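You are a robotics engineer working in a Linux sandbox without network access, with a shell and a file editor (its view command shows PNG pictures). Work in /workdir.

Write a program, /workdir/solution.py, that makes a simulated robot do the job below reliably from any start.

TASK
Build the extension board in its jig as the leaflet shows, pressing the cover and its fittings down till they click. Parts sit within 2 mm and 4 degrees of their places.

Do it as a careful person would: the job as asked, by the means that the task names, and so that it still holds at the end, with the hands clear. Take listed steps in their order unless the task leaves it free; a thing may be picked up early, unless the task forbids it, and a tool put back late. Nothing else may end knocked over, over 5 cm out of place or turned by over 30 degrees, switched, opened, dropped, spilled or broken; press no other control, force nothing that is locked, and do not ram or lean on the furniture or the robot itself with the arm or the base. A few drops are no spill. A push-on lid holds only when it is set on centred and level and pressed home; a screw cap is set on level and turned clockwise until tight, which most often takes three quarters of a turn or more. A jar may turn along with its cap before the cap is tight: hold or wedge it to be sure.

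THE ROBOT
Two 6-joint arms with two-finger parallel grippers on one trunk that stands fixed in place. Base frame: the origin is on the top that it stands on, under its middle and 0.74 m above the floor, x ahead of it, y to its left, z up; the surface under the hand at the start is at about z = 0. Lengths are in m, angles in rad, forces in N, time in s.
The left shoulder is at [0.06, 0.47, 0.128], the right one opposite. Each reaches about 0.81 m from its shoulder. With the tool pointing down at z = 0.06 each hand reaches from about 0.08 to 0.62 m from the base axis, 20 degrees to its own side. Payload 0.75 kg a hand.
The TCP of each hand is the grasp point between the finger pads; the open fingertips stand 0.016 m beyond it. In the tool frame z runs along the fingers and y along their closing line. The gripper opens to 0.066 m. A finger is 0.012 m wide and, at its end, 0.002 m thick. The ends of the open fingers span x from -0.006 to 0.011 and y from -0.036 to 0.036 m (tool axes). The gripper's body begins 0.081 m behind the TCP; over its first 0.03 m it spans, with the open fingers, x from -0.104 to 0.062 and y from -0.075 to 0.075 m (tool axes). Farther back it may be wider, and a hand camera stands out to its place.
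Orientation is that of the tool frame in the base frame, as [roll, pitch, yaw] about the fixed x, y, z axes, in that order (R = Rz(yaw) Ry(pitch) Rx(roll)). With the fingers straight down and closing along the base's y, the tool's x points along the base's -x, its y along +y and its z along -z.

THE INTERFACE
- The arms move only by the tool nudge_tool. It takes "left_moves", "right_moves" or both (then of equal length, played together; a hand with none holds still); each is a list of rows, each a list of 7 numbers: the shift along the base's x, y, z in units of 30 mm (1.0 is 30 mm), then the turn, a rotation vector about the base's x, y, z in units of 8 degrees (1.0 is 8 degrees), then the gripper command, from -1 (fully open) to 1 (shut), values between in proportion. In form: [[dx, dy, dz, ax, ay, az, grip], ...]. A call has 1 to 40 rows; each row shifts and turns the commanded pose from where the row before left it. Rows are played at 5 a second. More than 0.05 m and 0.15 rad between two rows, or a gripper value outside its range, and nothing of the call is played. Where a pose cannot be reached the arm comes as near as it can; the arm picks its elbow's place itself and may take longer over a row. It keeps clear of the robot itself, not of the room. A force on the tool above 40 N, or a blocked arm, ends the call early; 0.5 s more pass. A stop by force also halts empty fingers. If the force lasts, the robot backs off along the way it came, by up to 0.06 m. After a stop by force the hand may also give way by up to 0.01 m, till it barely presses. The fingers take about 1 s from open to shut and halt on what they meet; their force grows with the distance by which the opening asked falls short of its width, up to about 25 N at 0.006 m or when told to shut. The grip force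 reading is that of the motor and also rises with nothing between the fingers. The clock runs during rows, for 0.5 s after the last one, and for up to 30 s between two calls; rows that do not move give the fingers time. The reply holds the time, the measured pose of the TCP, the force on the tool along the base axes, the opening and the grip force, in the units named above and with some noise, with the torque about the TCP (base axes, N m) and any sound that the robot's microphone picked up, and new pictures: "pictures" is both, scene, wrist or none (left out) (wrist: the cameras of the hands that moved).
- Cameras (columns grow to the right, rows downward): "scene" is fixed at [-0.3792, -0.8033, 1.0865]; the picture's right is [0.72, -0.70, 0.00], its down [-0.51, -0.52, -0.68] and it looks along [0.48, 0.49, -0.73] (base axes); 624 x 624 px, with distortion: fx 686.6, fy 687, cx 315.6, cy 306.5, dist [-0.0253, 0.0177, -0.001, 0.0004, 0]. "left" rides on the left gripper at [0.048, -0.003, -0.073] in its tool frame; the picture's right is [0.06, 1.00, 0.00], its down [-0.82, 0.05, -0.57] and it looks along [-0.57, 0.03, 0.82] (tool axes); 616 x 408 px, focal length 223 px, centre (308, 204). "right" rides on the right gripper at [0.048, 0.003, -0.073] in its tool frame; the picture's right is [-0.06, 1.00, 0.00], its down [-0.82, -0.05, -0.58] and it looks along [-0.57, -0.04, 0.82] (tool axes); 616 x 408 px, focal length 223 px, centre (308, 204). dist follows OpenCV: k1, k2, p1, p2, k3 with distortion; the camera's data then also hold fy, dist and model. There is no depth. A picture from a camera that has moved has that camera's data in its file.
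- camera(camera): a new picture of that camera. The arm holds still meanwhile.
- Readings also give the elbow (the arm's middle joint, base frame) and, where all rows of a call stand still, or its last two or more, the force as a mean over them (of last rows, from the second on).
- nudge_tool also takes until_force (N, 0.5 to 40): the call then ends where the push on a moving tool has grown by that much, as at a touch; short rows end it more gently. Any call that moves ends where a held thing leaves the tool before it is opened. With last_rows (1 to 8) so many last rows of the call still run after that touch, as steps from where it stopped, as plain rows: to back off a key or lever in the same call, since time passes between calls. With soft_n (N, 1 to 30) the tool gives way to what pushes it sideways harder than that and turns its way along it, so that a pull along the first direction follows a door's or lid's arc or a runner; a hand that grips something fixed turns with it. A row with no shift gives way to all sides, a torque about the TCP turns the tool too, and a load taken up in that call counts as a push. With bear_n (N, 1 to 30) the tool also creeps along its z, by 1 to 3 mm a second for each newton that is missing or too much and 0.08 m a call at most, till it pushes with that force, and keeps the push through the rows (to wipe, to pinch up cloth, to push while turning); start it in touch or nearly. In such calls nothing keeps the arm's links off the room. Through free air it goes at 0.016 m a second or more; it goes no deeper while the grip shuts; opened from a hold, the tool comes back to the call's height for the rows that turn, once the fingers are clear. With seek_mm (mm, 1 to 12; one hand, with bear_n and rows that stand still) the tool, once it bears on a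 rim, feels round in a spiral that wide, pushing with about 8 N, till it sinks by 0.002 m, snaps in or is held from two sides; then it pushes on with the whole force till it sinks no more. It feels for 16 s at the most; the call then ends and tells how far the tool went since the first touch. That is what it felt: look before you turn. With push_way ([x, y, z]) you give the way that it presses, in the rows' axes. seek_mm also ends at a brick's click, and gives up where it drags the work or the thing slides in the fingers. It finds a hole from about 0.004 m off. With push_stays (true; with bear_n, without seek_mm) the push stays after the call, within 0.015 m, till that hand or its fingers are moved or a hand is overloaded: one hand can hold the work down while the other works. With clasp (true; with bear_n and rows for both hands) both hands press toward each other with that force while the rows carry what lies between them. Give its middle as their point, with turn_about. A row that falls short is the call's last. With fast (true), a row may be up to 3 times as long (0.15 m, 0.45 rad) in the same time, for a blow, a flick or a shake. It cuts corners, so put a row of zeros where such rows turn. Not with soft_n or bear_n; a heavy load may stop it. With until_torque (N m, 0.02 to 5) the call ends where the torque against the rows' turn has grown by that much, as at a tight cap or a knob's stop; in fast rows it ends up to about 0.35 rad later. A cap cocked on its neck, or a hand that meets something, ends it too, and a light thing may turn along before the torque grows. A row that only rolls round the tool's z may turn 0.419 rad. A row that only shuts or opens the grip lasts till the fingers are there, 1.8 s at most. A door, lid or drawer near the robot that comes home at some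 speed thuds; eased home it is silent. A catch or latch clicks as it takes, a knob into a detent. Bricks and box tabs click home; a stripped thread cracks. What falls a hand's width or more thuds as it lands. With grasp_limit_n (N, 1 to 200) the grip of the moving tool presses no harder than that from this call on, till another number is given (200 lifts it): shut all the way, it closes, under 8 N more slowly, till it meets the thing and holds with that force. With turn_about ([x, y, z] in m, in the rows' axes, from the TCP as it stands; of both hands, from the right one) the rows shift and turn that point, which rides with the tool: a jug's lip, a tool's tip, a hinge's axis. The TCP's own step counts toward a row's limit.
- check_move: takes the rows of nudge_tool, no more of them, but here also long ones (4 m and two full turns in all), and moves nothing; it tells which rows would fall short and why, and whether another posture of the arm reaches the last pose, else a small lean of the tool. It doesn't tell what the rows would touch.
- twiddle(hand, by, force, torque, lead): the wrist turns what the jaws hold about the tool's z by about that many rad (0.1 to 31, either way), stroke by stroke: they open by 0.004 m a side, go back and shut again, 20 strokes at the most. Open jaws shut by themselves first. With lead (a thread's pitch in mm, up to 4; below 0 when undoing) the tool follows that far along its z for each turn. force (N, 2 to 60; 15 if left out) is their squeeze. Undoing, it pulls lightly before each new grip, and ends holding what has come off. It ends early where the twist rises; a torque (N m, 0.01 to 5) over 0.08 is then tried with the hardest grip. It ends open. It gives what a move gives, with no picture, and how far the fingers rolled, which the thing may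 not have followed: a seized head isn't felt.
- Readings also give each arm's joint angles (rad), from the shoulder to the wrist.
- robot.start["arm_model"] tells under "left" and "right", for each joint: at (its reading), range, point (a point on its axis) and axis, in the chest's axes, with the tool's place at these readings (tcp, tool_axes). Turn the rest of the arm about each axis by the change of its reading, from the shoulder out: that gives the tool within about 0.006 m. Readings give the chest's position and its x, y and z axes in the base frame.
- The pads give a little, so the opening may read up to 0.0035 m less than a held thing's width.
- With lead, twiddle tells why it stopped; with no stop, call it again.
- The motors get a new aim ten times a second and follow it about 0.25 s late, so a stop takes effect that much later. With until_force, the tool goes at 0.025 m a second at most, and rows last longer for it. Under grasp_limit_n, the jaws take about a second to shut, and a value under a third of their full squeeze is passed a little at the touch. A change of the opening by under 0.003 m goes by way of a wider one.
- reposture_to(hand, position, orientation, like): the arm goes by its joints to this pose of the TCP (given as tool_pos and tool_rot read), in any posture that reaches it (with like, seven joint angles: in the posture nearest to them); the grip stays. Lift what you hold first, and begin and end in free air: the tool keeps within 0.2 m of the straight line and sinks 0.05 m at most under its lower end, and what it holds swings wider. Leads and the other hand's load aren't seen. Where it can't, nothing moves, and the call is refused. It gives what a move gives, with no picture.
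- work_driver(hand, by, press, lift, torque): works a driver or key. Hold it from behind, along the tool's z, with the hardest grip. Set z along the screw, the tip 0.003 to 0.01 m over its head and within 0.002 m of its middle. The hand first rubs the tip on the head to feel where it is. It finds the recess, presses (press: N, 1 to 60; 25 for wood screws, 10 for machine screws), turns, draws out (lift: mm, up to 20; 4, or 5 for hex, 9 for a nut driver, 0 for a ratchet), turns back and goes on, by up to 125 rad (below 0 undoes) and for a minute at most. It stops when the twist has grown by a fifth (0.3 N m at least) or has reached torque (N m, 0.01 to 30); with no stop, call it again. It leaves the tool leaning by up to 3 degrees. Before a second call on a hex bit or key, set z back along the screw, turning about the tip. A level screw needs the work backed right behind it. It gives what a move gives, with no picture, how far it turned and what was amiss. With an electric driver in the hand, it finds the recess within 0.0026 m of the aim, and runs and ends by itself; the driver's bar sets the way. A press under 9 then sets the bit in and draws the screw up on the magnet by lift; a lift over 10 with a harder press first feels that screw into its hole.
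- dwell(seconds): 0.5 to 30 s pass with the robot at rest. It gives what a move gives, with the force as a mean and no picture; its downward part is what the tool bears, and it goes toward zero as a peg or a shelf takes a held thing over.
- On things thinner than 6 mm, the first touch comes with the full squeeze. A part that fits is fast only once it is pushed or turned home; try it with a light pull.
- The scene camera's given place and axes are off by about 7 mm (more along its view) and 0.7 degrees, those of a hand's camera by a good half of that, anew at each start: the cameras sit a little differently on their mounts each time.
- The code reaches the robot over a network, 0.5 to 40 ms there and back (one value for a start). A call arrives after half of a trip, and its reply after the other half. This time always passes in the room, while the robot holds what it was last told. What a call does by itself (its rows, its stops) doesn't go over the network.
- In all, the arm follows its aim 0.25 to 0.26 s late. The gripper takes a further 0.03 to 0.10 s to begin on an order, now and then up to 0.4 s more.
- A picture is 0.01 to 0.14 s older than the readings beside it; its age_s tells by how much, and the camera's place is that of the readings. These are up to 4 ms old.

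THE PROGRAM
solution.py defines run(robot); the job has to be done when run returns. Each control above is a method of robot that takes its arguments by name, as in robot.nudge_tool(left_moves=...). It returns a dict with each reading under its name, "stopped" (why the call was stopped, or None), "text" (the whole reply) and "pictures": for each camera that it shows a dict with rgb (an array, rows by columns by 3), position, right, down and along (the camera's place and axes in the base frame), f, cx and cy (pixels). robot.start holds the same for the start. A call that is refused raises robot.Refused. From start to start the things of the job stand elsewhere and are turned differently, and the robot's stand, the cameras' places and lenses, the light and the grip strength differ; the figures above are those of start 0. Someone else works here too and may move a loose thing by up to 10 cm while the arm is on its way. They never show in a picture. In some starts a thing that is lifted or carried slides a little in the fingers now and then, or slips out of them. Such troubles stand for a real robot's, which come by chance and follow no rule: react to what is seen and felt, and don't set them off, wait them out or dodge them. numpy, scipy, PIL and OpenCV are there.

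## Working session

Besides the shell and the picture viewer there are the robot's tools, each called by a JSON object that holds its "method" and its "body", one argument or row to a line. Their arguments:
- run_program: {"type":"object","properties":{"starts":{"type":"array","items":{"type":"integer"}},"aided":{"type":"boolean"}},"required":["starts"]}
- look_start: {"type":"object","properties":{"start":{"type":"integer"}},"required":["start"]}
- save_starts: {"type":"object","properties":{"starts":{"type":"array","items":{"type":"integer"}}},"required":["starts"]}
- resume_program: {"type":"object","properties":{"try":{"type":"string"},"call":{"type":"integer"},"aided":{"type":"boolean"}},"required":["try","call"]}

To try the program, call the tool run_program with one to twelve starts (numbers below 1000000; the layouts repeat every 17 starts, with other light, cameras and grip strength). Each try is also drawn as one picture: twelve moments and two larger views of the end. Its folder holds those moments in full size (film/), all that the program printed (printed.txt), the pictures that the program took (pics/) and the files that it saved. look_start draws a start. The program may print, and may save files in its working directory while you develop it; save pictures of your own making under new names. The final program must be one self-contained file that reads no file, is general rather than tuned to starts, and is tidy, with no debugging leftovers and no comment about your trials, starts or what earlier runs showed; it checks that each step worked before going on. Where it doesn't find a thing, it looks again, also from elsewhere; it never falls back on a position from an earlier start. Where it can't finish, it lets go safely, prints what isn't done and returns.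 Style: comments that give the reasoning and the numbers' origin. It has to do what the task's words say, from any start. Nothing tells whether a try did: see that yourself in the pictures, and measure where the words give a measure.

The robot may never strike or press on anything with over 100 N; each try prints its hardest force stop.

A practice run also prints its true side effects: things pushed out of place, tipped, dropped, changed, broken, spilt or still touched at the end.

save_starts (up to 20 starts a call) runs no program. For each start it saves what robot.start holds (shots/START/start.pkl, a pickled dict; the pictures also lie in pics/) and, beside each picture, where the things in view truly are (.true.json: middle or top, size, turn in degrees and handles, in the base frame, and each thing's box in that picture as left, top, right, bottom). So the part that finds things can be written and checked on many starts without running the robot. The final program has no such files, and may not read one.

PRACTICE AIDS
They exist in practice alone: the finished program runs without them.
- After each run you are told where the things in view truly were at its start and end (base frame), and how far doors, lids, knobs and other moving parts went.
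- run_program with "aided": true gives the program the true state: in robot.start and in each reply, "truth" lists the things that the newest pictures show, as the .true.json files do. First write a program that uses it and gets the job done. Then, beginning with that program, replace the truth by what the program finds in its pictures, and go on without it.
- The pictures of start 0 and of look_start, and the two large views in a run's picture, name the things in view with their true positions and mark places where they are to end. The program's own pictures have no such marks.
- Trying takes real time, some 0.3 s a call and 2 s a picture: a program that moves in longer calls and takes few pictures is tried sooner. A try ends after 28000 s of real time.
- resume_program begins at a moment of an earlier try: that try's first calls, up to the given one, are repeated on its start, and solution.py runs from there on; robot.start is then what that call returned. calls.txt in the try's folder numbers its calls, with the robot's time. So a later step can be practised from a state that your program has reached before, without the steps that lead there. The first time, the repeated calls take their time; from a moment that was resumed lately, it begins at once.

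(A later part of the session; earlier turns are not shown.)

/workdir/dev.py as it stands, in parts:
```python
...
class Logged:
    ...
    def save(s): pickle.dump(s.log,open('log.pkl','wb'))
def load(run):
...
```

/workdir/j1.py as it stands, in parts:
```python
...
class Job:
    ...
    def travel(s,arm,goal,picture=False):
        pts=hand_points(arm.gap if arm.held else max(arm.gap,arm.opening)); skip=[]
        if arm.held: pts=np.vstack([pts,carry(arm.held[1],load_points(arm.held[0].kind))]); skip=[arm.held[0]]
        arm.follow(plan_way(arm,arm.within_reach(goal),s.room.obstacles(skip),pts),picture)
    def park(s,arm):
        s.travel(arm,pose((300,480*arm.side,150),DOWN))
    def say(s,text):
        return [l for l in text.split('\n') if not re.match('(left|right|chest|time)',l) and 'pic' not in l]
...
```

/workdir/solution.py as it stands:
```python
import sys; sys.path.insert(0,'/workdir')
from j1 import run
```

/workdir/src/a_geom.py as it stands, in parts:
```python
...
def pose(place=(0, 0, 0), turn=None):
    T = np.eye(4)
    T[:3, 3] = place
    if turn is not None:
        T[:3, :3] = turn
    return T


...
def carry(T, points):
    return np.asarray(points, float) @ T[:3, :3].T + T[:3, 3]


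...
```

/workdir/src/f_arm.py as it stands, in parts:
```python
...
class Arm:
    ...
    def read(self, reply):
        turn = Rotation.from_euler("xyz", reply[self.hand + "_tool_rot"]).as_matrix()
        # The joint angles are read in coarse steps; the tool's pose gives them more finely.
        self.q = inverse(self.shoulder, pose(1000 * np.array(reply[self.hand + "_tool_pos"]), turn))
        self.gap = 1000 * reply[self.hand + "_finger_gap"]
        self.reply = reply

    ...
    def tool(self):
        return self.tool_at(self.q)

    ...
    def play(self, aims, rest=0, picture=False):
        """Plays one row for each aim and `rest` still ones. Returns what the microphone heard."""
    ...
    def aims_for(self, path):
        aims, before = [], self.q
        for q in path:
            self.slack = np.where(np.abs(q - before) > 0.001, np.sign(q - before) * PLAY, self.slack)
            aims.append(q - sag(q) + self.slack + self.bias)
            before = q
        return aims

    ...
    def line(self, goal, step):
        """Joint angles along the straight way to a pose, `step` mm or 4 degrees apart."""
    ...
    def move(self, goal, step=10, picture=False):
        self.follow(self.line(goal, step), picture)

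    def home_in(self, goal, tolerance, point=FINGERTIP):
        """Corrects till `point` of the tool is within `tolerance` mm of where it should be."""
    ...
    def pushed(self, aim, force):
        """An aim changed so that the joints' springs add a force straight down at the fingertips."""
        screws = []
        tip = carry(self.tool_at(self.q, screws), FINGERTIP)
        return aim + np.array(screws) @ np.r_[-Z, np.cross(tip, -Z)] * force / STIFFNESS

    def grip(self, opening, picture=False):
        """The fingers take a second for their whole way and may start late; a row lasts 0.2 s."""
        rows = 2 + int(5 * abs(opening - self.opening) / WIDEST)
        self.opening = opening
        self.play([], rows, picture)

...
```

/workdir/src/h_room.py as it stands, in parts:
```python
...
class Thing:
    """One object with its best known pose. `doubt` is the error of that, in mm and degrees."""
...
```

```bash
cd /workdir; head -230 runs/009_start0/printed.txt | grep -v "^   reg" | cut -c1-170 | sed 's/  */ /g' | head -175
```

```text
fing 0.84 fing 0.79 fing 0.77 
fing 0.66 fing 0.74 fing 0.73 
[ -0. 1.4 -7.2 -8.7 6.4 -54.4]
[ 0.3 -0.7 -3.5 4.1 8.2 11.3]
== shell left cost 0.8 66 t=30
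 meas shell 0.74 450 [ 1. 2.3 -0.3 -0. -0.3 -0.6]
 meas shell 0.59 450 [ 2.2 0.5 -0.2 -0.2 0.1 -0.1]
 at grasp [-0.7 0.3 0.8 -0.1 -0.2 -0.2]
 closed [-0.2 -0.1 1.3 0. -0.1 -0.1] 57.1 24.8
 hand 0.48 450 [ 0. 0.4 0.2 0. -0.2 -0.1] gap 57.1
 hand 0.51 450 [ 0.2 -0.1 0.3 -0.5 0.2 0. ] gap 57.1
 hand 0.50 450 [-0.6 -0. 0. -0.2 0.1 0. ] gap 57.1
 over [ 0.4 -0.8 9.9 -0.1 -0.2 -0.1]
 in [ 1.1 -0.6 9.7 0. -0.4 -0.1] []
 in [ 1.2 -0.4 4.2 0.1 -0.5 -0.1] []
 F 4 [ 1.6 -0.1 1.5 0.1 -0.6 0. ] [-1.5, 4.5, 2.8] []
 hand 0.50 450 [-0.3 0. 0. -0.1 0.5 -0. ] gap 57.1
 rest [ 0.9 -0.3 0.8 -0.1 0.1 0. ]
 seat 0.62 [-0.1 -0.2 0.1 -0.8 0. 0. ] [([0.249, -0.023, 0.021], -90.0, 0, [0.01, 0.032])]
== red strip right cost 0.2 20 t=46
 meas red strip 0.16 314 [-1.4 -2.2 0.5 -0.1 0.1 0.1]
 meas red strip 0.20 374 [-1.2 -2.4 0.3 -0. 0.2 -0. ]
 at grasp [-0.2 0.1 -0.2 0.1 0. -0.1]
 closed [-0.4 0.8 -0.6 -0. -0.2 0. ] 7.0 24.5
 hand 0.28 422 [-1.3 1.1 -2.4 0.7 0.8 -0.1] gap 7.0
 hand 0.49 415 [-0.6 0.1 -1.3 0.3 0.4 0. ] gap 7.0
 hand 0.46 351 [-0.3 0.1 -1.5 0.2 0.9 0.1] gap 7.0
 over [-1. 1. 10.9 0.3 0.3 0.1]
 in [-1.2 0.3 5.2 0.2 0.5 -0. ] []
 in [-1.1 0.2 1.1 0.3 0.5 -0. ] []
 F 4 [ 0.4 0.3 -2.3 0.2 0. 0.1] [2.3, 4.1, 4.0] []
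 hand 0.28 295 [ 0.8 0.5 2.6 1.8 -1.4 0.3] gap 7.0
 rest [ 1.5 0.1 0.4 1.9 -1.6 0.3]
 seat 0.38 [-0. -0.3 0. -0.5 -0.1 0.2] []
== green strip right cost 0.2 20 t=130
 meas green strip 0.23 338 [ 1. -6.1 -0.2 -0.2 0. -0.4]
 meas green strip 0.22 450 [ 0.2 0.6 0.5 -0.1 0. -0.2]
 at grasp [ 0.2 -0.6 -0.7 0. 0. -0. ]
 closed [ 0.4 0.4 -0.3 -0. 0. -0. ] 7.0 25.5
 hand 0.25 450 [-1.5 0.6 -0.1 0.2 1.6 0. ] gap 7.0
 hand 0.48 450 [ 0.1 0.8 -0.9 0.5 2.9 -0. ] gap 7.0
 hand 0.39 450 [ 0.1 -0.1 -0.2 0.3 0.4 0.1] gap 7.0
 over [0.6 1.4 9.3 0.2 0.1 0. ]
 in [ 0.6 -0. 5.2 -0.2 0.1 -0.1] []
 in [-0.5 -0.1 1.6 -0.2 0.2 0.1] []
 F 4 [-0.5 -0.1 1.4 -0.1 0.2 0.1] [2.4, 1.9, 13.2] []
 hand 0.33 445 [-1.2 0.2 -0.5 0.7 1.3 -0.4] gap 7.0
 rest [-1.5 0.2 1. 0.7 1.5 -0.3]
 seat 0.28 [-1.2 0.4 2. 1.1 -1.2 -0.6] []
== black strip right cost 0.3 20 t=167
 meas black strip 0.34 296 [-5.5 -4.1 0.4 -0.1 0.4 -0.4]
 meas black strip 0.23 450 [ 1.9 -0. 0.3 0. 0.1 -0.4]
 at grasp [-0.3 -0.5 -0.6 0. -0. -0.1]
 closed [-0.3 -0.7 -0.8 0.2 -0. -0.1] 7.0 25.6
 hand 0.38 447 [ 0.4 -0.7 0.9 0.8 1.9 -0.1] gap 7.0
 hand 0.43 394 [-0.1 -0. 0.5 -0.1 1.1 0.1] gap 7.0
 hand 0.34 338 [ 0.3 0.4 -0.4 1.8 -1.7 -0.1] gap 7.0
 over [-0.4 -0.1 9.8 -0.1 0.1 -0.1]
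 in [-1.4 0.9 6.3 0.5 0.4 -0.1] []
 in [-0.3 0.7 1.2 0.4 0.2 -0. ] []
 F 4 [ 0.2 0.3 -0.4 0.4 -0. 0.1] [2.3, 3.1, 6.6] []
 hand 0.30 396 [-0.2 0.4 -0.6 0.6 0.1 -0.1] gap 7.0
 rest [ 0.2 0.2 -1.2 1.1 0. 0. ]
 seat 0.43 [ 0.2 -0. -0. -0. 0.8 -0.1] []
== terminal block left cost 0.9 44 t=96
 meas terminal block 0.55 161 [-3.8 5.6 0.9 0.2 -0.2 -0.8]
 meas terminal block 0.60 211 [ 0.5 -0.3 0.7 0.1 -0.3 0. ]
 at grasp [-0. -0.4 -0.4 -0. 0.2 -0.4]
 closed [-0.1 -0.5 -0.5 -0. 0.2 -0.4] 31.0 25.0
 hand 0.51 190 [ 0.8 0.6 -0. 0.1 -0.4 -0.4] gap 31.0
 hand 0.54 188 [ 0.1 -0. -0.5 0.1 0.6 0.1] gap 31.0
 hand 0.46 192 [-2.2 0. 2.5 0.1 3.9 -0. ] gap 31.0
 over [ 2. 0.1 9.9 0.1 -0.1 -0.1]
 in [-0.9 -0.2 4.5 0.2 0.1 -0.2] []
 in [-1.1 -0.5 1.8 0.2 0.1 -0.2] []
 F 4 [-1. -0.4 1.7 0.1 0. 0.1] [-0.5, 2.4, 10.4] []
 hand 0.54 159 [ 0.1 0. 0. 0.1 -0.5 0. ] gap 31.0
 rest [-1.2 -0.4 1.6 0. -0.4 0. ]
 seat 0.60 [-0.2 -0.4 0.2 -0.3 0.4 -0.2] []
== cover right cost 0.2 66 t=211
 meas cover 0.62 450 [ 3.8 7.2 0.6 0.4 -0. -0.1]
 meas cover 0.50 450 [-0.8 -1. 0.8 0.2 -0.1 -0.1]
 at grasp [-0.5 0.3 -0.9 -0.2 -0.1 -0.1]
 closed [-0.4 0.8 -0.8 -0.2 0. 0.2] 57.1 25.0
 hand 0.43 450 [-0.5 1.2 1.1 1.7 -0.1 0. ] gap 57.1
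 hand 0.36 450 [-0.8 0.4 -0.2 1.2 -0.3 -0. ] gap 57.1
 hand 0.39 450 [-0. -0.3 0.1 -1. 0. 0.1] gap 57.1
 over [ 0. -0.4 12.7 0. -0. 0.1]
 in [-0.9 0.1 8. 0.1 0.1 0.1] []
 in [-1.1 0.6 1.5 0.1 0.1 -0. ] []
 F 4 [-0.8 0.7 0.3 0.3 0.1 -0. ] [1.3, 2.2, 8.0] ['heard: snap']
 F 8 [-0.8 0.7 0.3 0.3 0.3 -0.2] [4.0, 6.5, 13.2] []
 F 12 [-0.8 0.7 0.3 0.3 0.3 -0.2] [-0.4, -2.3, 15.9] []
 F 16 [-0.7 0.8 0.3 0.3 0.3 -0.2] [2.7, 5.7, 19.2] []
 F 20 [-0.7 0.8 0.2 0.3 0.3 -0.2] [2.7, 4.8, 24.1] []
 hand 0.37 450 [ 0. -0.1 0.1 -0.3 -0. -0. ] gap 57.1
 rest [-0.1 0.7 0.2 -0. -0.1 -0. ]
 seat 0.37 [ 1. -0.5 0.3 -1.2 0. 0.2] []
== socket right cost 1.7 52 t=298
 meas socket 0.80 178 [-2.1 9.3 1.8 -0.1 0.1 -0.2]
 meas socket 0.63 214 [-0.5 -1.3 1.4 0.3 0.2 0. ]
 at grasp [ 0. 0. -0.3 0.1 0. 0. ]
 closed [-1. 0.5 -0.4 -0. -0.1 0. ] 38.9 24.9
 hand 0.57 201 [-0.4 0.7 1.7 1.2 0.1 -0.3] gap 38.9
 hand 0.44 202 [-0. -0.1 0.5 -0.8 0.1 0.1] gap 38.9
 hand 0.44 202 [-0. -0. 0. 0.2 0. -0. ] gap 38.9
 over [ 0.3 -0.2 13.7 0.2 0. 0.1]
 in [ 0.4 0.6 9.1 -0. 0. -0. ] []
 in [ 0.2 0.8 2.9 -0. 0.2 -0.1] ['heard: snap']
 F 4 [ 0.2 0.9 2.7 -0. 0.2 -0.1] [-1.3, -1.7, 9.8] []
 F 8 [ 0.2 0.9 2.7 -0. 0.2 -0.1] [0.9, 0.1, 13.6] []
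 F 12 [ 0.2 1. 2.7 -0. 0.2 -0.1] [-1.9, -3.2, 17.5] []
 F 16 [ 0.3 1. 2.6 -0. 0.2 -0.1] [-0.4, -1.1, 23.7] ['heard: pop']
 F 20 [ 0.3 1.1 2.6 -0. 0.2 -0.1] [-3.8, -5.0, 24.2] []
 hand 0.48 202 [ 0. -0. -0.1 -0.6 -0. -0. ] gap 38.9
 rest [ 0.2 0.9 2.6 -0.6 -0. -0.1]
 seat 0.63 [ 0.2 0.5 2.2 -0.4 -0.6 0.1] []
== socket right cost 1.7 58 t=345
 meas socket 0.67 166 [-3. -5.7 -0.5 -0. 0.2 -1. ]
 meas socket 0.57 250 [ 1.2 -0.2 -1.2 -0.2 -0. -0.2]
 at grasp [ 0.1 0.2 0. -0.1 0.1 -0.1]
 closed [ 1. 0.2 0. -0. 0. 0.6] 44.900000000000006 24.3
 hand 0.56 242 [-0.2 0.1 -1.1 -0.4 0.5 0.4] gap 44.9
 hand 0.63 221 [-0.4 -0.3 0.5 -0.5 1.2 0.2] gap 44.9
 hand 0.61 210 [ 0.2 -0.1 0.2 -0.4 -0.2 0.1] gap 44.9
 over [ 1.4 -0.7 14. -0.2 -0.1 0.1]
 in [-0.8 1. 12.3 0.2 0.4 -0. ] []
 in [-0.3 1.6 10.6 0.3 0.8 -0.1] []
 F 4 [ 0.1 1.3 10.2 0.3 0.7 -0.1] [-2.2, -3.1, 18.5] []
 F 8 [ 0.1 1.2 2.9 0.1 0.4 -0.3] [-1.2, -3.3, 12.3] []
 F 12 [ 0.2 1.2 2.6 0.1 0.3 -0.4] [-1.2, -2.2, 16.6] []
 F 16 [ 0.2 1.2 2.6 0.1 0.3 -0.4] [1.4, 0.5, 20.0] []
 F 20 [ 0. 1.3 2.3 0.2 0.4 -0.5] [-1.0, -0.6, 23.3] []
 hand 0.65 209 [ 0.9 -0.1 0.5 -0.3 -3.1 -0.1] gap 44.9
 rest [ 0. 0.5 2.8 0.2 -3. -0.4]
 seat 0.60 [ 0.6 0.2 4. -0.3 -0.4 -0.2] []
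== socket right cost 1.7 58 t=392
 meas socket 0.68 168 [-4.3 -5.3 0.9 -0.1 -0. -0.8]
 meas socket 0.52 252 [ 1.2 0.5 1.1 0. -0.4 -0.2]
 at grasp [-0. 0.4 0.2 -0. 0.2 0.2]
 closed [ 0.2 0.4 -0. -0.2 0.2 -0.1] 44.900000000000006 25.1
 hand 0.53 243 [-0.6 0.4 0.9 0.2 -0.4 -0.2] gap 44.9
 hand 0.58 222 [ 0.6 -0.2 1.1 -0.5 2.3 0.2] gap 44.9
 hand 0.61 216 [ 0. -0.1 0.3 -0.3 0.2 0.1] gap 44.9
 over [ 0.1 -0.4 13.9 0. -0. 0.2]
 in [-0.1 -0.2 9.7 0. -0.1 0.2] []
 in [-0.1 0.2 2.8 0.1 -0. 0.2] []
 F 4 [ 0.2 0.1 2.6 0.1 -0.1 -0.2] [0.6, -0.7, 11.2] []
 F 8 [ 0.1 0.1 2.5 0.1 0. -0.2] [2.1, 2.7, 15.4] []
 F 12 [ 0.1 0.1 2.5 0.1 0.2 -0.2] [-0.7, -3.8, 16.1] []
 F 16 [ 0.1 0.1 2.4 0. 0.2 -0.3] [1.8, -1.1, 20.6] ['heard: snap']
 F 20 [ 0.2 0.1 2.3 0. 0.2 -0.5] [1.2, -0.1, 25.2] []
 hand 0.56 211 [ 0.4 -0. 0.1 -0. -0.7 0. ] gap 44.9
 rest [ 0.1 -0.3 2.6 0.1 -0.6 -0.3]
 seat 0.61 [ 0.3 0.5 3.5 0. 1.2 -0.1] [([0.25, -0.077, 0.05], -90.0, 0, [0.04, 0.059])]
== socket right cost 1.8 58 t=431
 meas socket 0.71 173 [-3.6 -5. 2.7 -0.1 -0.4 0.1]
 meas socket 0.49 247 [ 0.6 0.6 2.1 -0.2 -0.4 -0.1]
 at grasp [ 0.3 0.1 -0.8 -0.2 -0. 0. ]
 closed [-0.1 -0.6 -0.6 -0.2 -0.3 -0. ] 44.900000000000006 24.8
 hand 0.52 245 [-0.6 0.5 2.4 -0.4 0.4 -0. ] gap 44.9
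 hand 0.64 244 [ 0.2 0.2 -0. -0.4 -0.3 -0.1] gap 44.9
 hand 0.62 244 [ 0.1 -0.4 0. -0.3 0. -0.1] gap 44.9
 over [-0.2 0. 14.6 0. -0.1 0.1]
 in [-0.4 0.6 9.5 0.2 0.1 0. ] []
 in [0.1 0.5 2.9 0.2 0.2 0. ] []
 F 4 [0.1 0.5 2.9 0.2 0.2 0. ] [1.1, 0.0, 13.5] []
 F 8 [ 0.2 0.5 2.8 0.1 0.4 -0.1] [-1.1, -2.4, 14.7] []
 F 12 [ 0.2 0.5 2.7 0.1 0.4 -0.1] [0.9, 0.1, 21.8] []
 F 16 [ 0.2 0.5 2.7 0.1 0.4 -0.2] [1.0, 1.0, 25.6] []
 F 20 [ 0.3 0.5 2.7 0.1 0.4 -0.2] [1.0, 0.2, 27.3] []
 hand 0.65 213 [-0.2 -0.1 0.3 0.1 0.3 0. ] gap 44.9
 rest [-0.2 0. 3.6 0.2 0.7 -0.1]
 seat 0.69 [-0. -0.1 2.1 -0.3 -0.7 -0.3] [([0.249, -0.124, 0.05], -90.0, 0, [0.04, 0.059])]
== switch left cost 1.7 40 t=257
```

View /workdir/runs/009_start0/film.png

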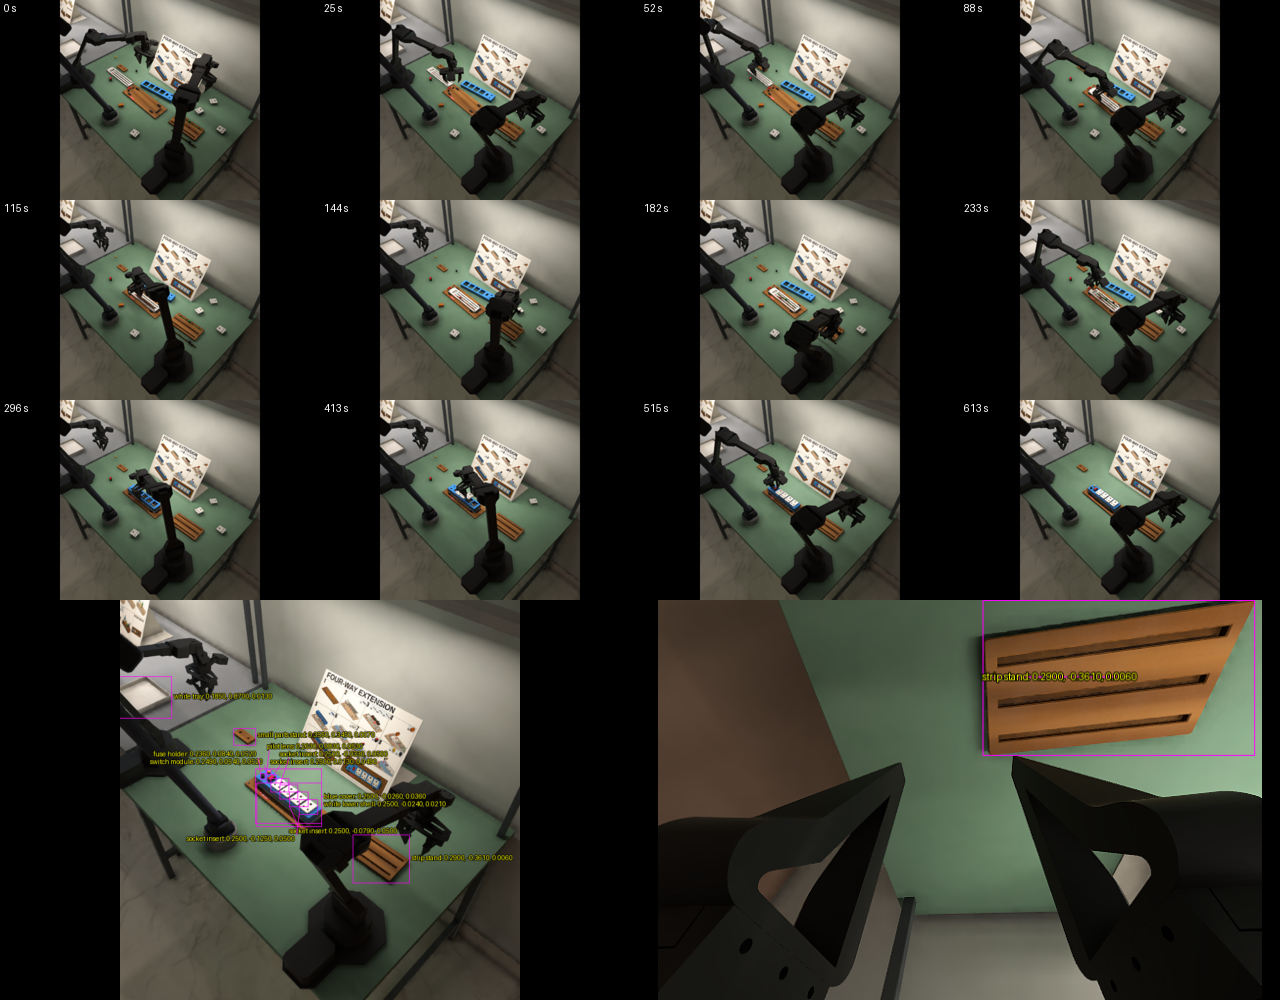

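```bash
cd /workdir; tail -n +214 runs/009_start0/printed.txt | grep -A22 "== switch" | grep -v "^   reg"| cut -c1-170 | sed 's/  */ /g'; cat > s1.py <<'E'
import dev,sys,re
L=dev.load(sys.argv[1]); last={}
for i,(n,k,r,note) in enumerate(L):
    for l in r['text'].split('\n'):
        if not re.match('(left|right|chest|time)',l) and 'pic' not in l: print(i,r.get('time'),note and note[:2],l[:150])
    if note and note[1] in('insert','leave'):
        for t in r.get('truth',[]):
            key=t['name'],round(t['centre'][1]/.046+.7)
            if abs(t['centre'][0]-.25)<.03 and abs(t['centre'][1]+.025)<.14 and last.get(key)!=t['foot_top_z']: print('    ',i,t['name'],t['centre'],t['foot_top_z'],t['tilt']); last[key]=t['foot_top_z']
print(r.keys())
E
python s1.py 009_start0
```

```text
== switch left cost 1.7 40 t=257
 meas switch 0.44 150 [-1.5 -2.1 -2.2 -0. 0.3 0.7]
 meas switch 0.37 178 [ 0.2 0.9 -1.3 0. 0.4 -0.2]
 at grasp [ 0.6 0. -0.2 0.1 -0. 0. ]
 closed [ 0.2 -0.1 -0.6 0.1 0.1 0. ] 27.0 25.0
 hand 0.41 157 [ 1.1 0.2 -3.4 0.3 1.6 -0.1] gap 27.0
 hand 0.45 156 [-0.1 -0. -0.1 0.1 0.1 0.1] gap 27.0
 hand 0.43 160 [-0.4 0.1 0.4 0.2 0.6 0.2] gap 27.0
 over [ 0. 0.1 13.7 -0.1 -0. -0. ]
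 in [ 0.8 0.3 9.1 0.1 -0.4 -0.1] []
 in [ 2. 0.5 4.2 0.2 -0.7 -0.1] []
 F 4 [ 1.9 0.5 1. 0.4 -0.7 -0.2] [0.3, 2.0, 5.3] []
 F 8 [ 1.7 -0. 0.2 0.4 -0.7 -0.1] [0.7, 1.9, 8.9] []
 F 12 [ 2. 0. -0.4 0.4 -0.7 -0.1] [2.1, -3.7, 12.4] []
 F 16 [ 1.7 -0.2 -2.8 0.3 -0.4 -0.1] [2.0, -4.5, 14.8] []
 F 20 [ 1.7 -0.2 -2.8 0.3 -0.4 -0.1] [0.3, -0.3, 16.9] []
 hand 0.41 130 [-0.5 -0.1 0.5 0.1 0.6 -0.3] gap 27.0
 rest [ 1.4 -0.6 -2. 0.2 0.4 -0.5]
 seat 0.47 [-0.7 -0.4 -0.8 0.5 2.7 -0.1] [([0.249, 0.055, 0.052], -90.0, 3, [0.04, 0.063])]
     40 white lower shell [0.249, -0.023, 0.03] [0.017, 0.043] 1
     41 white lower shell [0.249, -0.023, 0.024] [0.011, 0.038] 1
     42 white lower shell [0.249, -0.023, 0.022] [0.01, 0.033] 1
     45 white lower shell [0.249, -0.023, 0.021] [0.01, 0.032] 0
     64 red contact strip [0.233, -0.055, 0.036] [0.023, 0.05] 1
     65 red contact strip [0.233, -0.056, 0.032] [0.019, 0.046] 1
     66 red contact strip [0.233, -0.057, 0.029] [0.014, 0.044] 2
     67 red contact strip [0.233, -0.058, 0.029] [0.014, 0.045] 3
     69 red contact strip [0.233, -0.055, 0.026] [0.014, 0.037] 0
     88 green contact strip [0.249, -0.051, 0.033] [0.021, 0.045] 0
     89 green contact strip [0.249, -0.05, 0.03] [0.014, 0.045] 3
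     113 black contact strip [0.266, -0.055, 0.032] [0.02, 0.043] 2
     114 black contact strip [0.266, -0.056, 0.027] [0.015, 0.039] 1
     115 black contact strip [0.265, -0.056, 0.026] [0.014, 0.037] 1
     139 terminal block [0.249, 0.066, 0.027] [0.017, 0.037] 4
     140 terminal block [0.249, 0.066, 0.024] [0.014, 0.034] 4
     144 terminal block [0.249, 0.067, 0.024] [0.014, 0.033] 0
     158 blue cover [0.249, -0.025, 0.044] [0.03, 0.058] 0
     159 blue cover [0.249, -0.025, 0.037] [0.023, 0.051] 0
160 288.4 ('cover', 'insert') heard: snap
     160 blue cover [0.249, -0.025, 0.036] [0.022, 0.05] 0
     179 socket insert [0.249, 0.013, 0.056] [0.046, 0.066] 2
180 334.3 ('socket', 'insert') heard: snap
     180 socket insert [0.249, 0.014, 0.049] [0.039, 0.059] 1
184 338.8 ('socket', 'insert') heard: pop
     188 black contact strip [0.265, -0.055, 0.026] [0.014, 0.037] 0
     188 socket insert [0.249, 0.014, 0.049] [0.039, 0.058] 0
     209 socket insert [0.25, -0.03, 0.059] [0.049, 0.069] 1
     210 socket insert [0.251, -0.03, 0.057] [0.047, 0.068] 1
     211 socket insert [0.251, -0.031, 0.057] [0.047, 0.067] 1
     212 socket insert [0.25, -0.031, 0.05] [0.039, 0.061] 3
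     218 socket insert [0.25, -0.032, 0.05] [0.04, 0.061] 2
     234 socket insert [0.25, -0.077, 0.057] [0.046, 0.067] 1
     235 socket insert [0.25, -0.077, 0.05] [0.04, 0.06] 1
     236 socket insert [0.25, -0.077, 0.05] [0.039, 0.06] 1
     238 socket insert [0.25, -0.077, 0.049] [0.039, 0.059] 1
239 424.3 ('socket', 'insert') heard: snap
241 426.8 ('socket', 'insert') heard: pop
     241 socket insert [0.25, -0.077, 0.049] [0.04, 0.059] 1
     263 socket insert [0.25, -0.123, 0.057] [0.047, 0.067] 1
     264 socket insert [0.25, -0.124, 0.051] [0.04, 0.061] 1
     272 socket insert [0.249, -0.124, 0.05] [0.04, 0.059] 0
     290 switch module [0.25, 0.056, 0.063] [0.052, 0.075] 3
     291 switch module [0.25, 0.055, 0.058] [0.047, 0.07] 3
     292 socket insert [0.249, -0.123, 0.05] [0.04, 0.06] 0
     292 switch module [0.25, 0.055, 0.055] [0.044, 0.067] 3
     293 switch module [0.249, 0.055, 0.055] [0.043, 0.066] 3
     294 switch module [0.249, 0.055, 0.054] [0.042, 0.066] 3
     295 switch module [0.249, 0.055, 0.052] [0.04, 0.063] 3
     297 socket insert [0.249, -0.123, 0.05] [0.04, 0.059] 0
     317 pilot lens [0.262, 0.085, 0.058] [0.048, 0.069] 2
     318 socket insert [0.249, -0.123, 0.05] [0.04, 0.06] 0
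     318 pilot lens [0.263, 0.085, 0.054] [0.043, 0.064] 2
     319 socket insert [0.249, -0.077, 0.05] [0.04, 0.06] 0
     320 socket insert [0.249, -0.123, 0.05] [0.041, 0.06] 0
     323 socket insert [0.249, -0.077, 0.05] [0.041, 0.06] 0
     324 socket insert [0.249, -0.077, 0.05] [0.04, 0.059] 0
     324 socket insert [0.249, -0.123, 0.05] [0.04, 0.06] 0
     326 socket insert [0.249, -0.123, 0.05] [0.04, 0.059] 0
     326 switch module [0.249, 0.055, 0.052] [0.04, 0.064] 3
     326 pilot lens [0.263, 0.084, 0.053] [0.042, 0.063] 0
     341 fuse holder [0.236, 0.084, 0.059] [0.048, 0.07] 5
     342 fuse holder [0.236, 0.084, 0.053] [0.042, 0.064] 5
     343 socket insert [0.249, -0.124, 0.05] [0.04, 0.06] 0
     343 switch module [0.249, 0.054, 0.052] [0.04, 0.063] 3
     343 fuse holder [0.236, 0.084, 0.052] [0.041, 0.064] 5
     344 socket insert [0.249, -0.078, 0.05] [0.04, 0.06] 0
     344 fuse holder [0.236, 0.084, 0.052] [0.041, 0.063] 5
     345 socket insert [0.249, -0.124, 0.05] [0.041, 0.06] 0
     345 fuse holder [0.236, 0.084, 0.052] [0.04, 0.063] 5
     348 socket insert [0.249, -0.078, 0.05] [0.04, 0.059] 0
     348 socket insert [0.249, -0.124, 0.05] [0.04, 0.06] 0
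     348 fuse holder [0.236, 0.084, 0.052] [0.041, 0.063] 5
     350 red contact strip [0.233, -0.056, 0.026] [0.014, 0.037] 0
     350 socket insert [0.25, -0.125, 0.05] [0.04, 0.059] 0
     350 switch module [0.249, 0.054, 0.052] [0.04, 0.064] 3
     350 fuse holder [0.236, 0.084, 0.052] [0.041, 0.062] 0
dict_keys(['stopped', 'text', 'time', 'left_tool_pos', 'left_tool_rot', 'left_contact_force', 'left_torque', 'left_finger_gap', 'left_grasp_force', 'left_joint angles', 'left_elbow', 'right_tool_pos', 'right_tool_rot', 'right_contact_force', 'right_torque', 'right_finger_gap', 'right_grasp_force', 'right_joint angles', 'right_elbow', "left joints allow a turn about the tool's z of", 'chest position', 'chest axes', 'truth', 'pictures'])
```

```bash
cd /workdir; cat > j2.py <<'E'
from j1 import *
import dev
KINDS={k.name:k for k in [JIG,LEAFLET,STAND,BLOCK]+[k for k,_ in STEPS]}
def run(robot):
    robot=Logged(robot); L=dev.load('009_start0'); note=L[-1][3]
    robot.start={**L[0][2],'pictures':L[0][2]['pictures']}; s=Job(robot)
    for a,(o,m,_) in zip(s.arms,note[3]): a.offsets,a.mount=o,m; a.read(L[-1][2]); a.aim=a.q-sag(a.q)
    s.room.things=[Thing(KINDS[n],T) for n,T in note[2]]
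    try:
        for arm,names in((s.arms[1],['socket']),(s.arms[0],['switch','pilot lens','fuse holder'])):
            arm.grip(0)
            for t in s.room.things:
                if t.kind.name not in names: continue
                print('==',t.kind.name,t.T[:3,3])
                G=lambda h:pose(t.T[:3,3]+Z*(t.kind.top+h),rot(Z*np.pi/2*arm.side*-1)@DOWN)@pose(-FINGERTIP)
                s.travel(arm,G(25)); arm.home_in(G(6),.7)
                arm.play(arm.aims_for(arm.line(G(2),2)),1); base=arm.aim
                for F in (0,2,4,6,8,10,13,16,20,24,28,10,0):
                    heard=s.say(arm.play([arm.pushed(base,F)],2))
                    print(F,(arm.tool@inv(G(0)))[:3,3]*0+carry(arm.tool,FINGERTIP)-carry(G(0),FINGERTIP),arm.reply[arm.hand+'_mean force'][2],heard or '',end='; ')
                arm.move(G(30),picture=True)
                print([(x['centre'],x['tilt'],x['foot_top_z']) for x in arm.reply['truth'] if np.linalg.norm(np.array(x['centre'])*1000-t.T[:3,3]-Z*10)<8])
            s.park(arm)
    finally: robot.save()
E
sed -i 's/j1/j2/' solution.py; tail -3 runs/009_start0/calls.txt | cut -c1-200
```

```text
349 604.6 s nudge_tool
350 606.5 s nudge_tool
351 613.5 s nudge_tool
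```

{"method": "resume_program", "body": {
  "try": "009_start0",
  "call": 351,
  "aided": true
}}

```text
start 0: the program ran to its end; ended at 786 s after 134 calls; force stops 0; side effects: none; picture: runs/010_start0/film.png
truly, at the start (base frame, m): white lower shell middle [0.281, 0.282, 0.011], turned -90.0 degrees; red contact strip middle [0.29, -0.361, 0.017], turned -87.0 degrees; green contact strip middle [0.323, -0.359, 0.017], turned -87.0 degrees; black contact strip middle [0.214, -0.405, 0.012], turned -87.0 degrees; terminal block middle [0.113, 0.043, 0.01], turned 57.0 degrees; blue cover middle [0.371, -0.031, 0.014], turned 99.0 degrees; socket insert middle [0.413, -0.527, 0.01], turned 1.0 degrees; socket insert middle [0.033, -0.188, 0.01], turned 9.0 degrees; socket insert middle [0.436, -0.344, 0.01], turned -104.0 degrees; socket insert middle [0.568, -0.358, 0.01], turned -127.0 degrees; switch module middle [0.214, 0.3, 0.011], turned -31.0 degrees; fuse holder middle [0.408, 0.237, 0.011], turned 43.0 degrees; pilot lens middle [0.401, 0.491, 0.01], turned -99.0 degrees; strip stand middle [0.29, -0.361, 0.006], turned -87.0 degrees; leaflet middle [0.565, -0.043, 0.133], turned -90.0 degrees; small parts stand middle [0.355, 0.345, 0.007], turned -90.0 degrees
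truly, at the end (base frame, m): white lower shell middle [0.25, -0.023, 0.021], turned -90.0 degrees; blue cover middle [0.25, -0.024, 0.036], turned -90.0 degrees; socket insert middle [0.249, 0.015, 0.049], turned -90.0 degrees; socket insert middle [0.25, -0.031, 0.049], turned -90.0 degrees; socket insert middle [0.25, -0.077, 0.049], turned -90.0 degrees; socket insert middle [0.25, -0.123, 0.049], turned -90.0 degrees; switch module middle [0.249, 0.055, 0.05], turned -90.0 degrees; fuse holder middle [0.236, 0.085, 0.052], turned 147.0 degrees; pilot lens middle [0.263, 0.085, 0.051], turned -33.0 degrees; strip stand middle [0.29, -0.361, 0.006], turned -87.0 degrees; small parts stand middle [0.355, 0.345, 0.007], turned -90.0 degrees; white tray middle [0.185, 0.87, 0.013], turned -90.0 degrees
; 6 [-0.7  0.9  2.3] 9.64 ; 8 [-0.7  0.9  2.2] 11.18 ; 10 [-0.6  0.8  2.1] 13.79 ; 13 [-0.6  0.8  2.1] 16.83 ; 16 [-0.6  0.8  2. ] 19.97 ; 20 [-0.6  0.7  2. ] 21.24 ; 24 [-0.5  0.7  1.9] 25.9 ; 28 [-0.5  0.5  1.8] 29.84 ; 10 [-0.6  0.5  1.8] 14.04 ; 0 [-0.3  0.3  0.8] 6.73 ['heard: snap']; [([0.249, -0.033, 0.049], 0, [0.039, 0.058])]
== socket [247.3 -78.2  38.7]
0 [0.5 0.4 2.8] 2.03 ; 2 [ 0.4 -0.2  1.3] 3.37 ['heard: snap']; 4 [ 0.3 -0.6  1.2] 3.91 ; 6 [ 0.3 -0.6  1.2] 7.92 ; 8 [ 0.3 -0.6  1.1] 9.12 ; 10 [ 0.3 -0.5  1.1] 12.68 ; 13 [ 0.3 -0.5  1.1] 16.28 ; 16 [ 0.3 -0.5  1.1] 17.92 ; 20 [ 0.3 -0.6  1. ] 22.74 ; 24 [ 0.5 -0.6  1. ] 23.73 ; 28 [ 0.4 -0.6  1. ] 29.08 ; 10 [ 0.3 -0.5  1.1] 14.05 ; 0 [ 0.3 -0.5  1.2] 7.02 ; [([0.25, -0.079, 0.049], 0, [0.039, 0.058])]
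== socket [ 247.5 -124.2   38.6]
0 [-0.   1.1  2.3] 4.19 ; 2 [-0.2  0.7  1.3] 4.26 ['heard: snap']; 4 [-0.1  0.7  1.2] 6.83 ; 6 [-0.1  0.7  1.2] 8.19 ; 8 [-0.1  0.7  1.2] 12.36 ; 10 [-0.1  0.7  1.2] 11.65 ; 13 [-0.1  0.5  1.2] 14.43 ; 16 [-0.1  0.6  1.1] 20.1 ; 20 [-0.1  0.6  1.1] 21.24 ; 24 [-0.1  0.6  1. ] 24.38 ; 28 [-0.1  0.5  1. ] 28.44 ; 10 [-0.2  0.6  1.2] 13.25 ; 0 [-0.2  0.6  1.3] 3.7 ; [([0.25, -0.125, 0.049], 0, [0.039, 0.058])]
== switch [246.7  53.8  40.1]
0 [ 0.5 -0.6  3.4] 0.67 ; 2 [-0.   1.1  1.4] -0.31 ; 4 [0.4 0.6 1. ] 3.09 ['heard: snap']; 6 [0.3 0.7 1. ] 2.45 ; 8 [0.7 0.7 0.9] 6.17 ; 10 [0.7 0.6 0.7] 6.67 ; 13 [-0.1  0.5 -0.4] 9.2 ; 16 [-0.1  0.6 -0.5] 9.36 ; 20 [-0.1  0.6 -0.5] 12.42 ; 24 [-0.   0.5 -0.7] 15.99 ; 28 [-0.   0.5 -0.8] 18.73 ; 10 [-0.3  1.5 -0.6] 5.12 ; 0 [-0.9  2.9 -0.2] -2.41 ; [([0.249, 0.054, 0.05], 0, [0.039, 0.062])]
== fuse holder [233.1  83.7  41.6]
0 [0.5 0.7 3.3] 2.85 ; 2 [0.2 2.3 1. ] 2.84 ; 4 [0.2 2.7 0.4] 7.24 ; 6 [0.2 2.8 0.3] 7.07 ; 8 [0.6 2.4 0.4] 11.33 ['heard: snap']; 10 [0.6 2.4 0.4] 11.15 ; 13 [0.6 2.5 0.4] 15.14 ; 16 [0.6 2.5 0.4] 15.72 ; 20 [0.6 2.6 0.3] 20.27 ; 24 [0.6 2.6 0.3] 24.11 ; 28 [0.6 2.7 0.3] 29.04 ; 10 [0.6 2.5 0.5] 12.73 ; 0 [0.6 2.4 0.6] 4.53 ; [([0.236, 0.084, 0.052], 0, [0.041, 0.062])]
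== pilot lens [260.1  83.8  41.8]
0 [-0.6  0.7  1.9] 2.5 ; 2 [-0.8  1.2  1.8] 3.13 ; 4 [-0.6  1.1  1.7] 5.72 ; 6 [-0.9  1.2  1.5] 7.01 ; 8 [-0.5  0.9  0.5] 8.82 ['heard: snap']; 10 [-0.6  0.9  0.4] 11.72 ; 13 [-0.5  0.9  0.4] 14.99 ; 16 [-0.5  1.   0.4] 16.76 ; 20 [-0.4  1.   0.3] 20.35 ; 24 [-0.4  1.   0.3] 23.24 ; 28 [-0.5  1.1  0.2] 28.08 ; 10 [-0.5  1.   0.4] 12.14 ; 0 [-0.6  1.7  0.4] 1.97 ; [([0.263, 0.085, 0.051], 0, [0.041, 0.062])]
```

```bash
cd /workdir; head -4 runs/010_start0/printed.txt; python - <<'E'
import dev
L=dev.load('010_start0')
for n,k,r,note in L:
    if 'heard' in r['text']: print(r.get('heard'),[l for l in r['text'].split('\n') if 'heard' in l],[k for k in r if 'heard' in k or 'sound' in k]); break
print([ (t['name'],t['foot_top_z'],t['size']) for t in L[-2][2]['truth']])
E
```

```text
== socket [246.9  13.8  39. ]
0 [-0.3  1.   4. ] 1.31 ; 2 [-0.5 -0.1  0.6] 1.35 ; 4 [-0.8 -0.1  0.7] 1.44 ['heard: snap']; 6 [-0.9 -0.4  0.7] 5.28 ; 8 [-1.  -0.5  0.6] 7.53 ; 10 [-1.  -0.6  0.6] 6.04 ; 13 [-0.9 -0.6  0.6] 8.71 ; 16 [-0.9 -0.5  0.6] 10.47 ; 20 [-0.9 -0.5  0.6] 13.14 ; 24 [-0.9 -0.6  0.5] 18.34 ; 28 [-0.8 -0.4  0.5] 22.15 ; 10 [-1.1 -0.4  0.6] 5.23 ; 0 [-1.6 -1.7  1. ] -1.15 ; [([0.25, 0.013, 0.049], 0, [0.039, 0.058])]
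== socket [247.1 -32.2  38.9]
0 [-0.9  0.5  2.7] 3.51 ; 2 [-0.7  0.9  2.3] 6.54 ; 4 [-0.8  0.8  2.3] 6.92 ; 6 [-0.7  0.9  2.3] 9.64 ; 8 [-0.7  0.9  2.2] 11.18 ; 10 [-0.6  0.8  2.1] 13.79 ; 13 [-0.6  0.8  2.1] 16.83 ; 16 [-0.6  0.8  2. ] 19.97 ; 20 [-0.6  0.7  2. ] 21.24 ; 24 [-0.5  0.7  1.9] 25.9 ; 28 [-0.5  0.5  1.8] 29.84 ; 10 [-0.6  0.5  1.8] 14.04 ; 0 [-0.3  0.3  0.8] 6.73 ['heard: snap']; [([0.249, -0.033, 0.049], 0, [0.039, 0.058])]
snap ['heard: snap'] ['heard']
[('white lower shell', [0.01, 0.032], [0.265, 0.058, 0.022]), ('red contact strip', [0.014, 0.037], [0.176, 0.008, 0.023]), ('green contact strip', [0.014, 0.037], [0.176, 0.008, 0.023]), ('black contact strip', [0.014, 0.037], [0.176, 0.008, 0.023]), ('terminal block', [0.014, 0.033], [0.018, 0.032, 0.019]), ('blue cover', [0.022, 0.05], [0.262, 0.058, 0.028]), ('socket insert', [0.039, 0.058], [0.04, 0.046, 0.019]), ('socket insert', [0.039, 0.058], [0.04, 0.046, 0.019]), ('socket insert', [0.039, 0.058], [0.04, 0.046, 0.019]), ('socket insert', [0.039, 0.058], [0.04, 0.046, 0.019]), ('switch module', [0.039, 0.062], [0.019, 0.028, 0.022]), ('fuse holder', [0.041, 0.062], [0.014, 0.014, 0.021]), ('pilot lens', [0.041, 0.062], [0.012, 0.012, 0.02]), ('strip stand', [0.0, 0.012], [0.2, 0.1, 0.012]), ('small parts stand', [0.0, 0.014], [0.09, 0.04, 0.014]), ('leaflet', [0.0, 0.265], [0.42, 0.193, 0.265])]
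```

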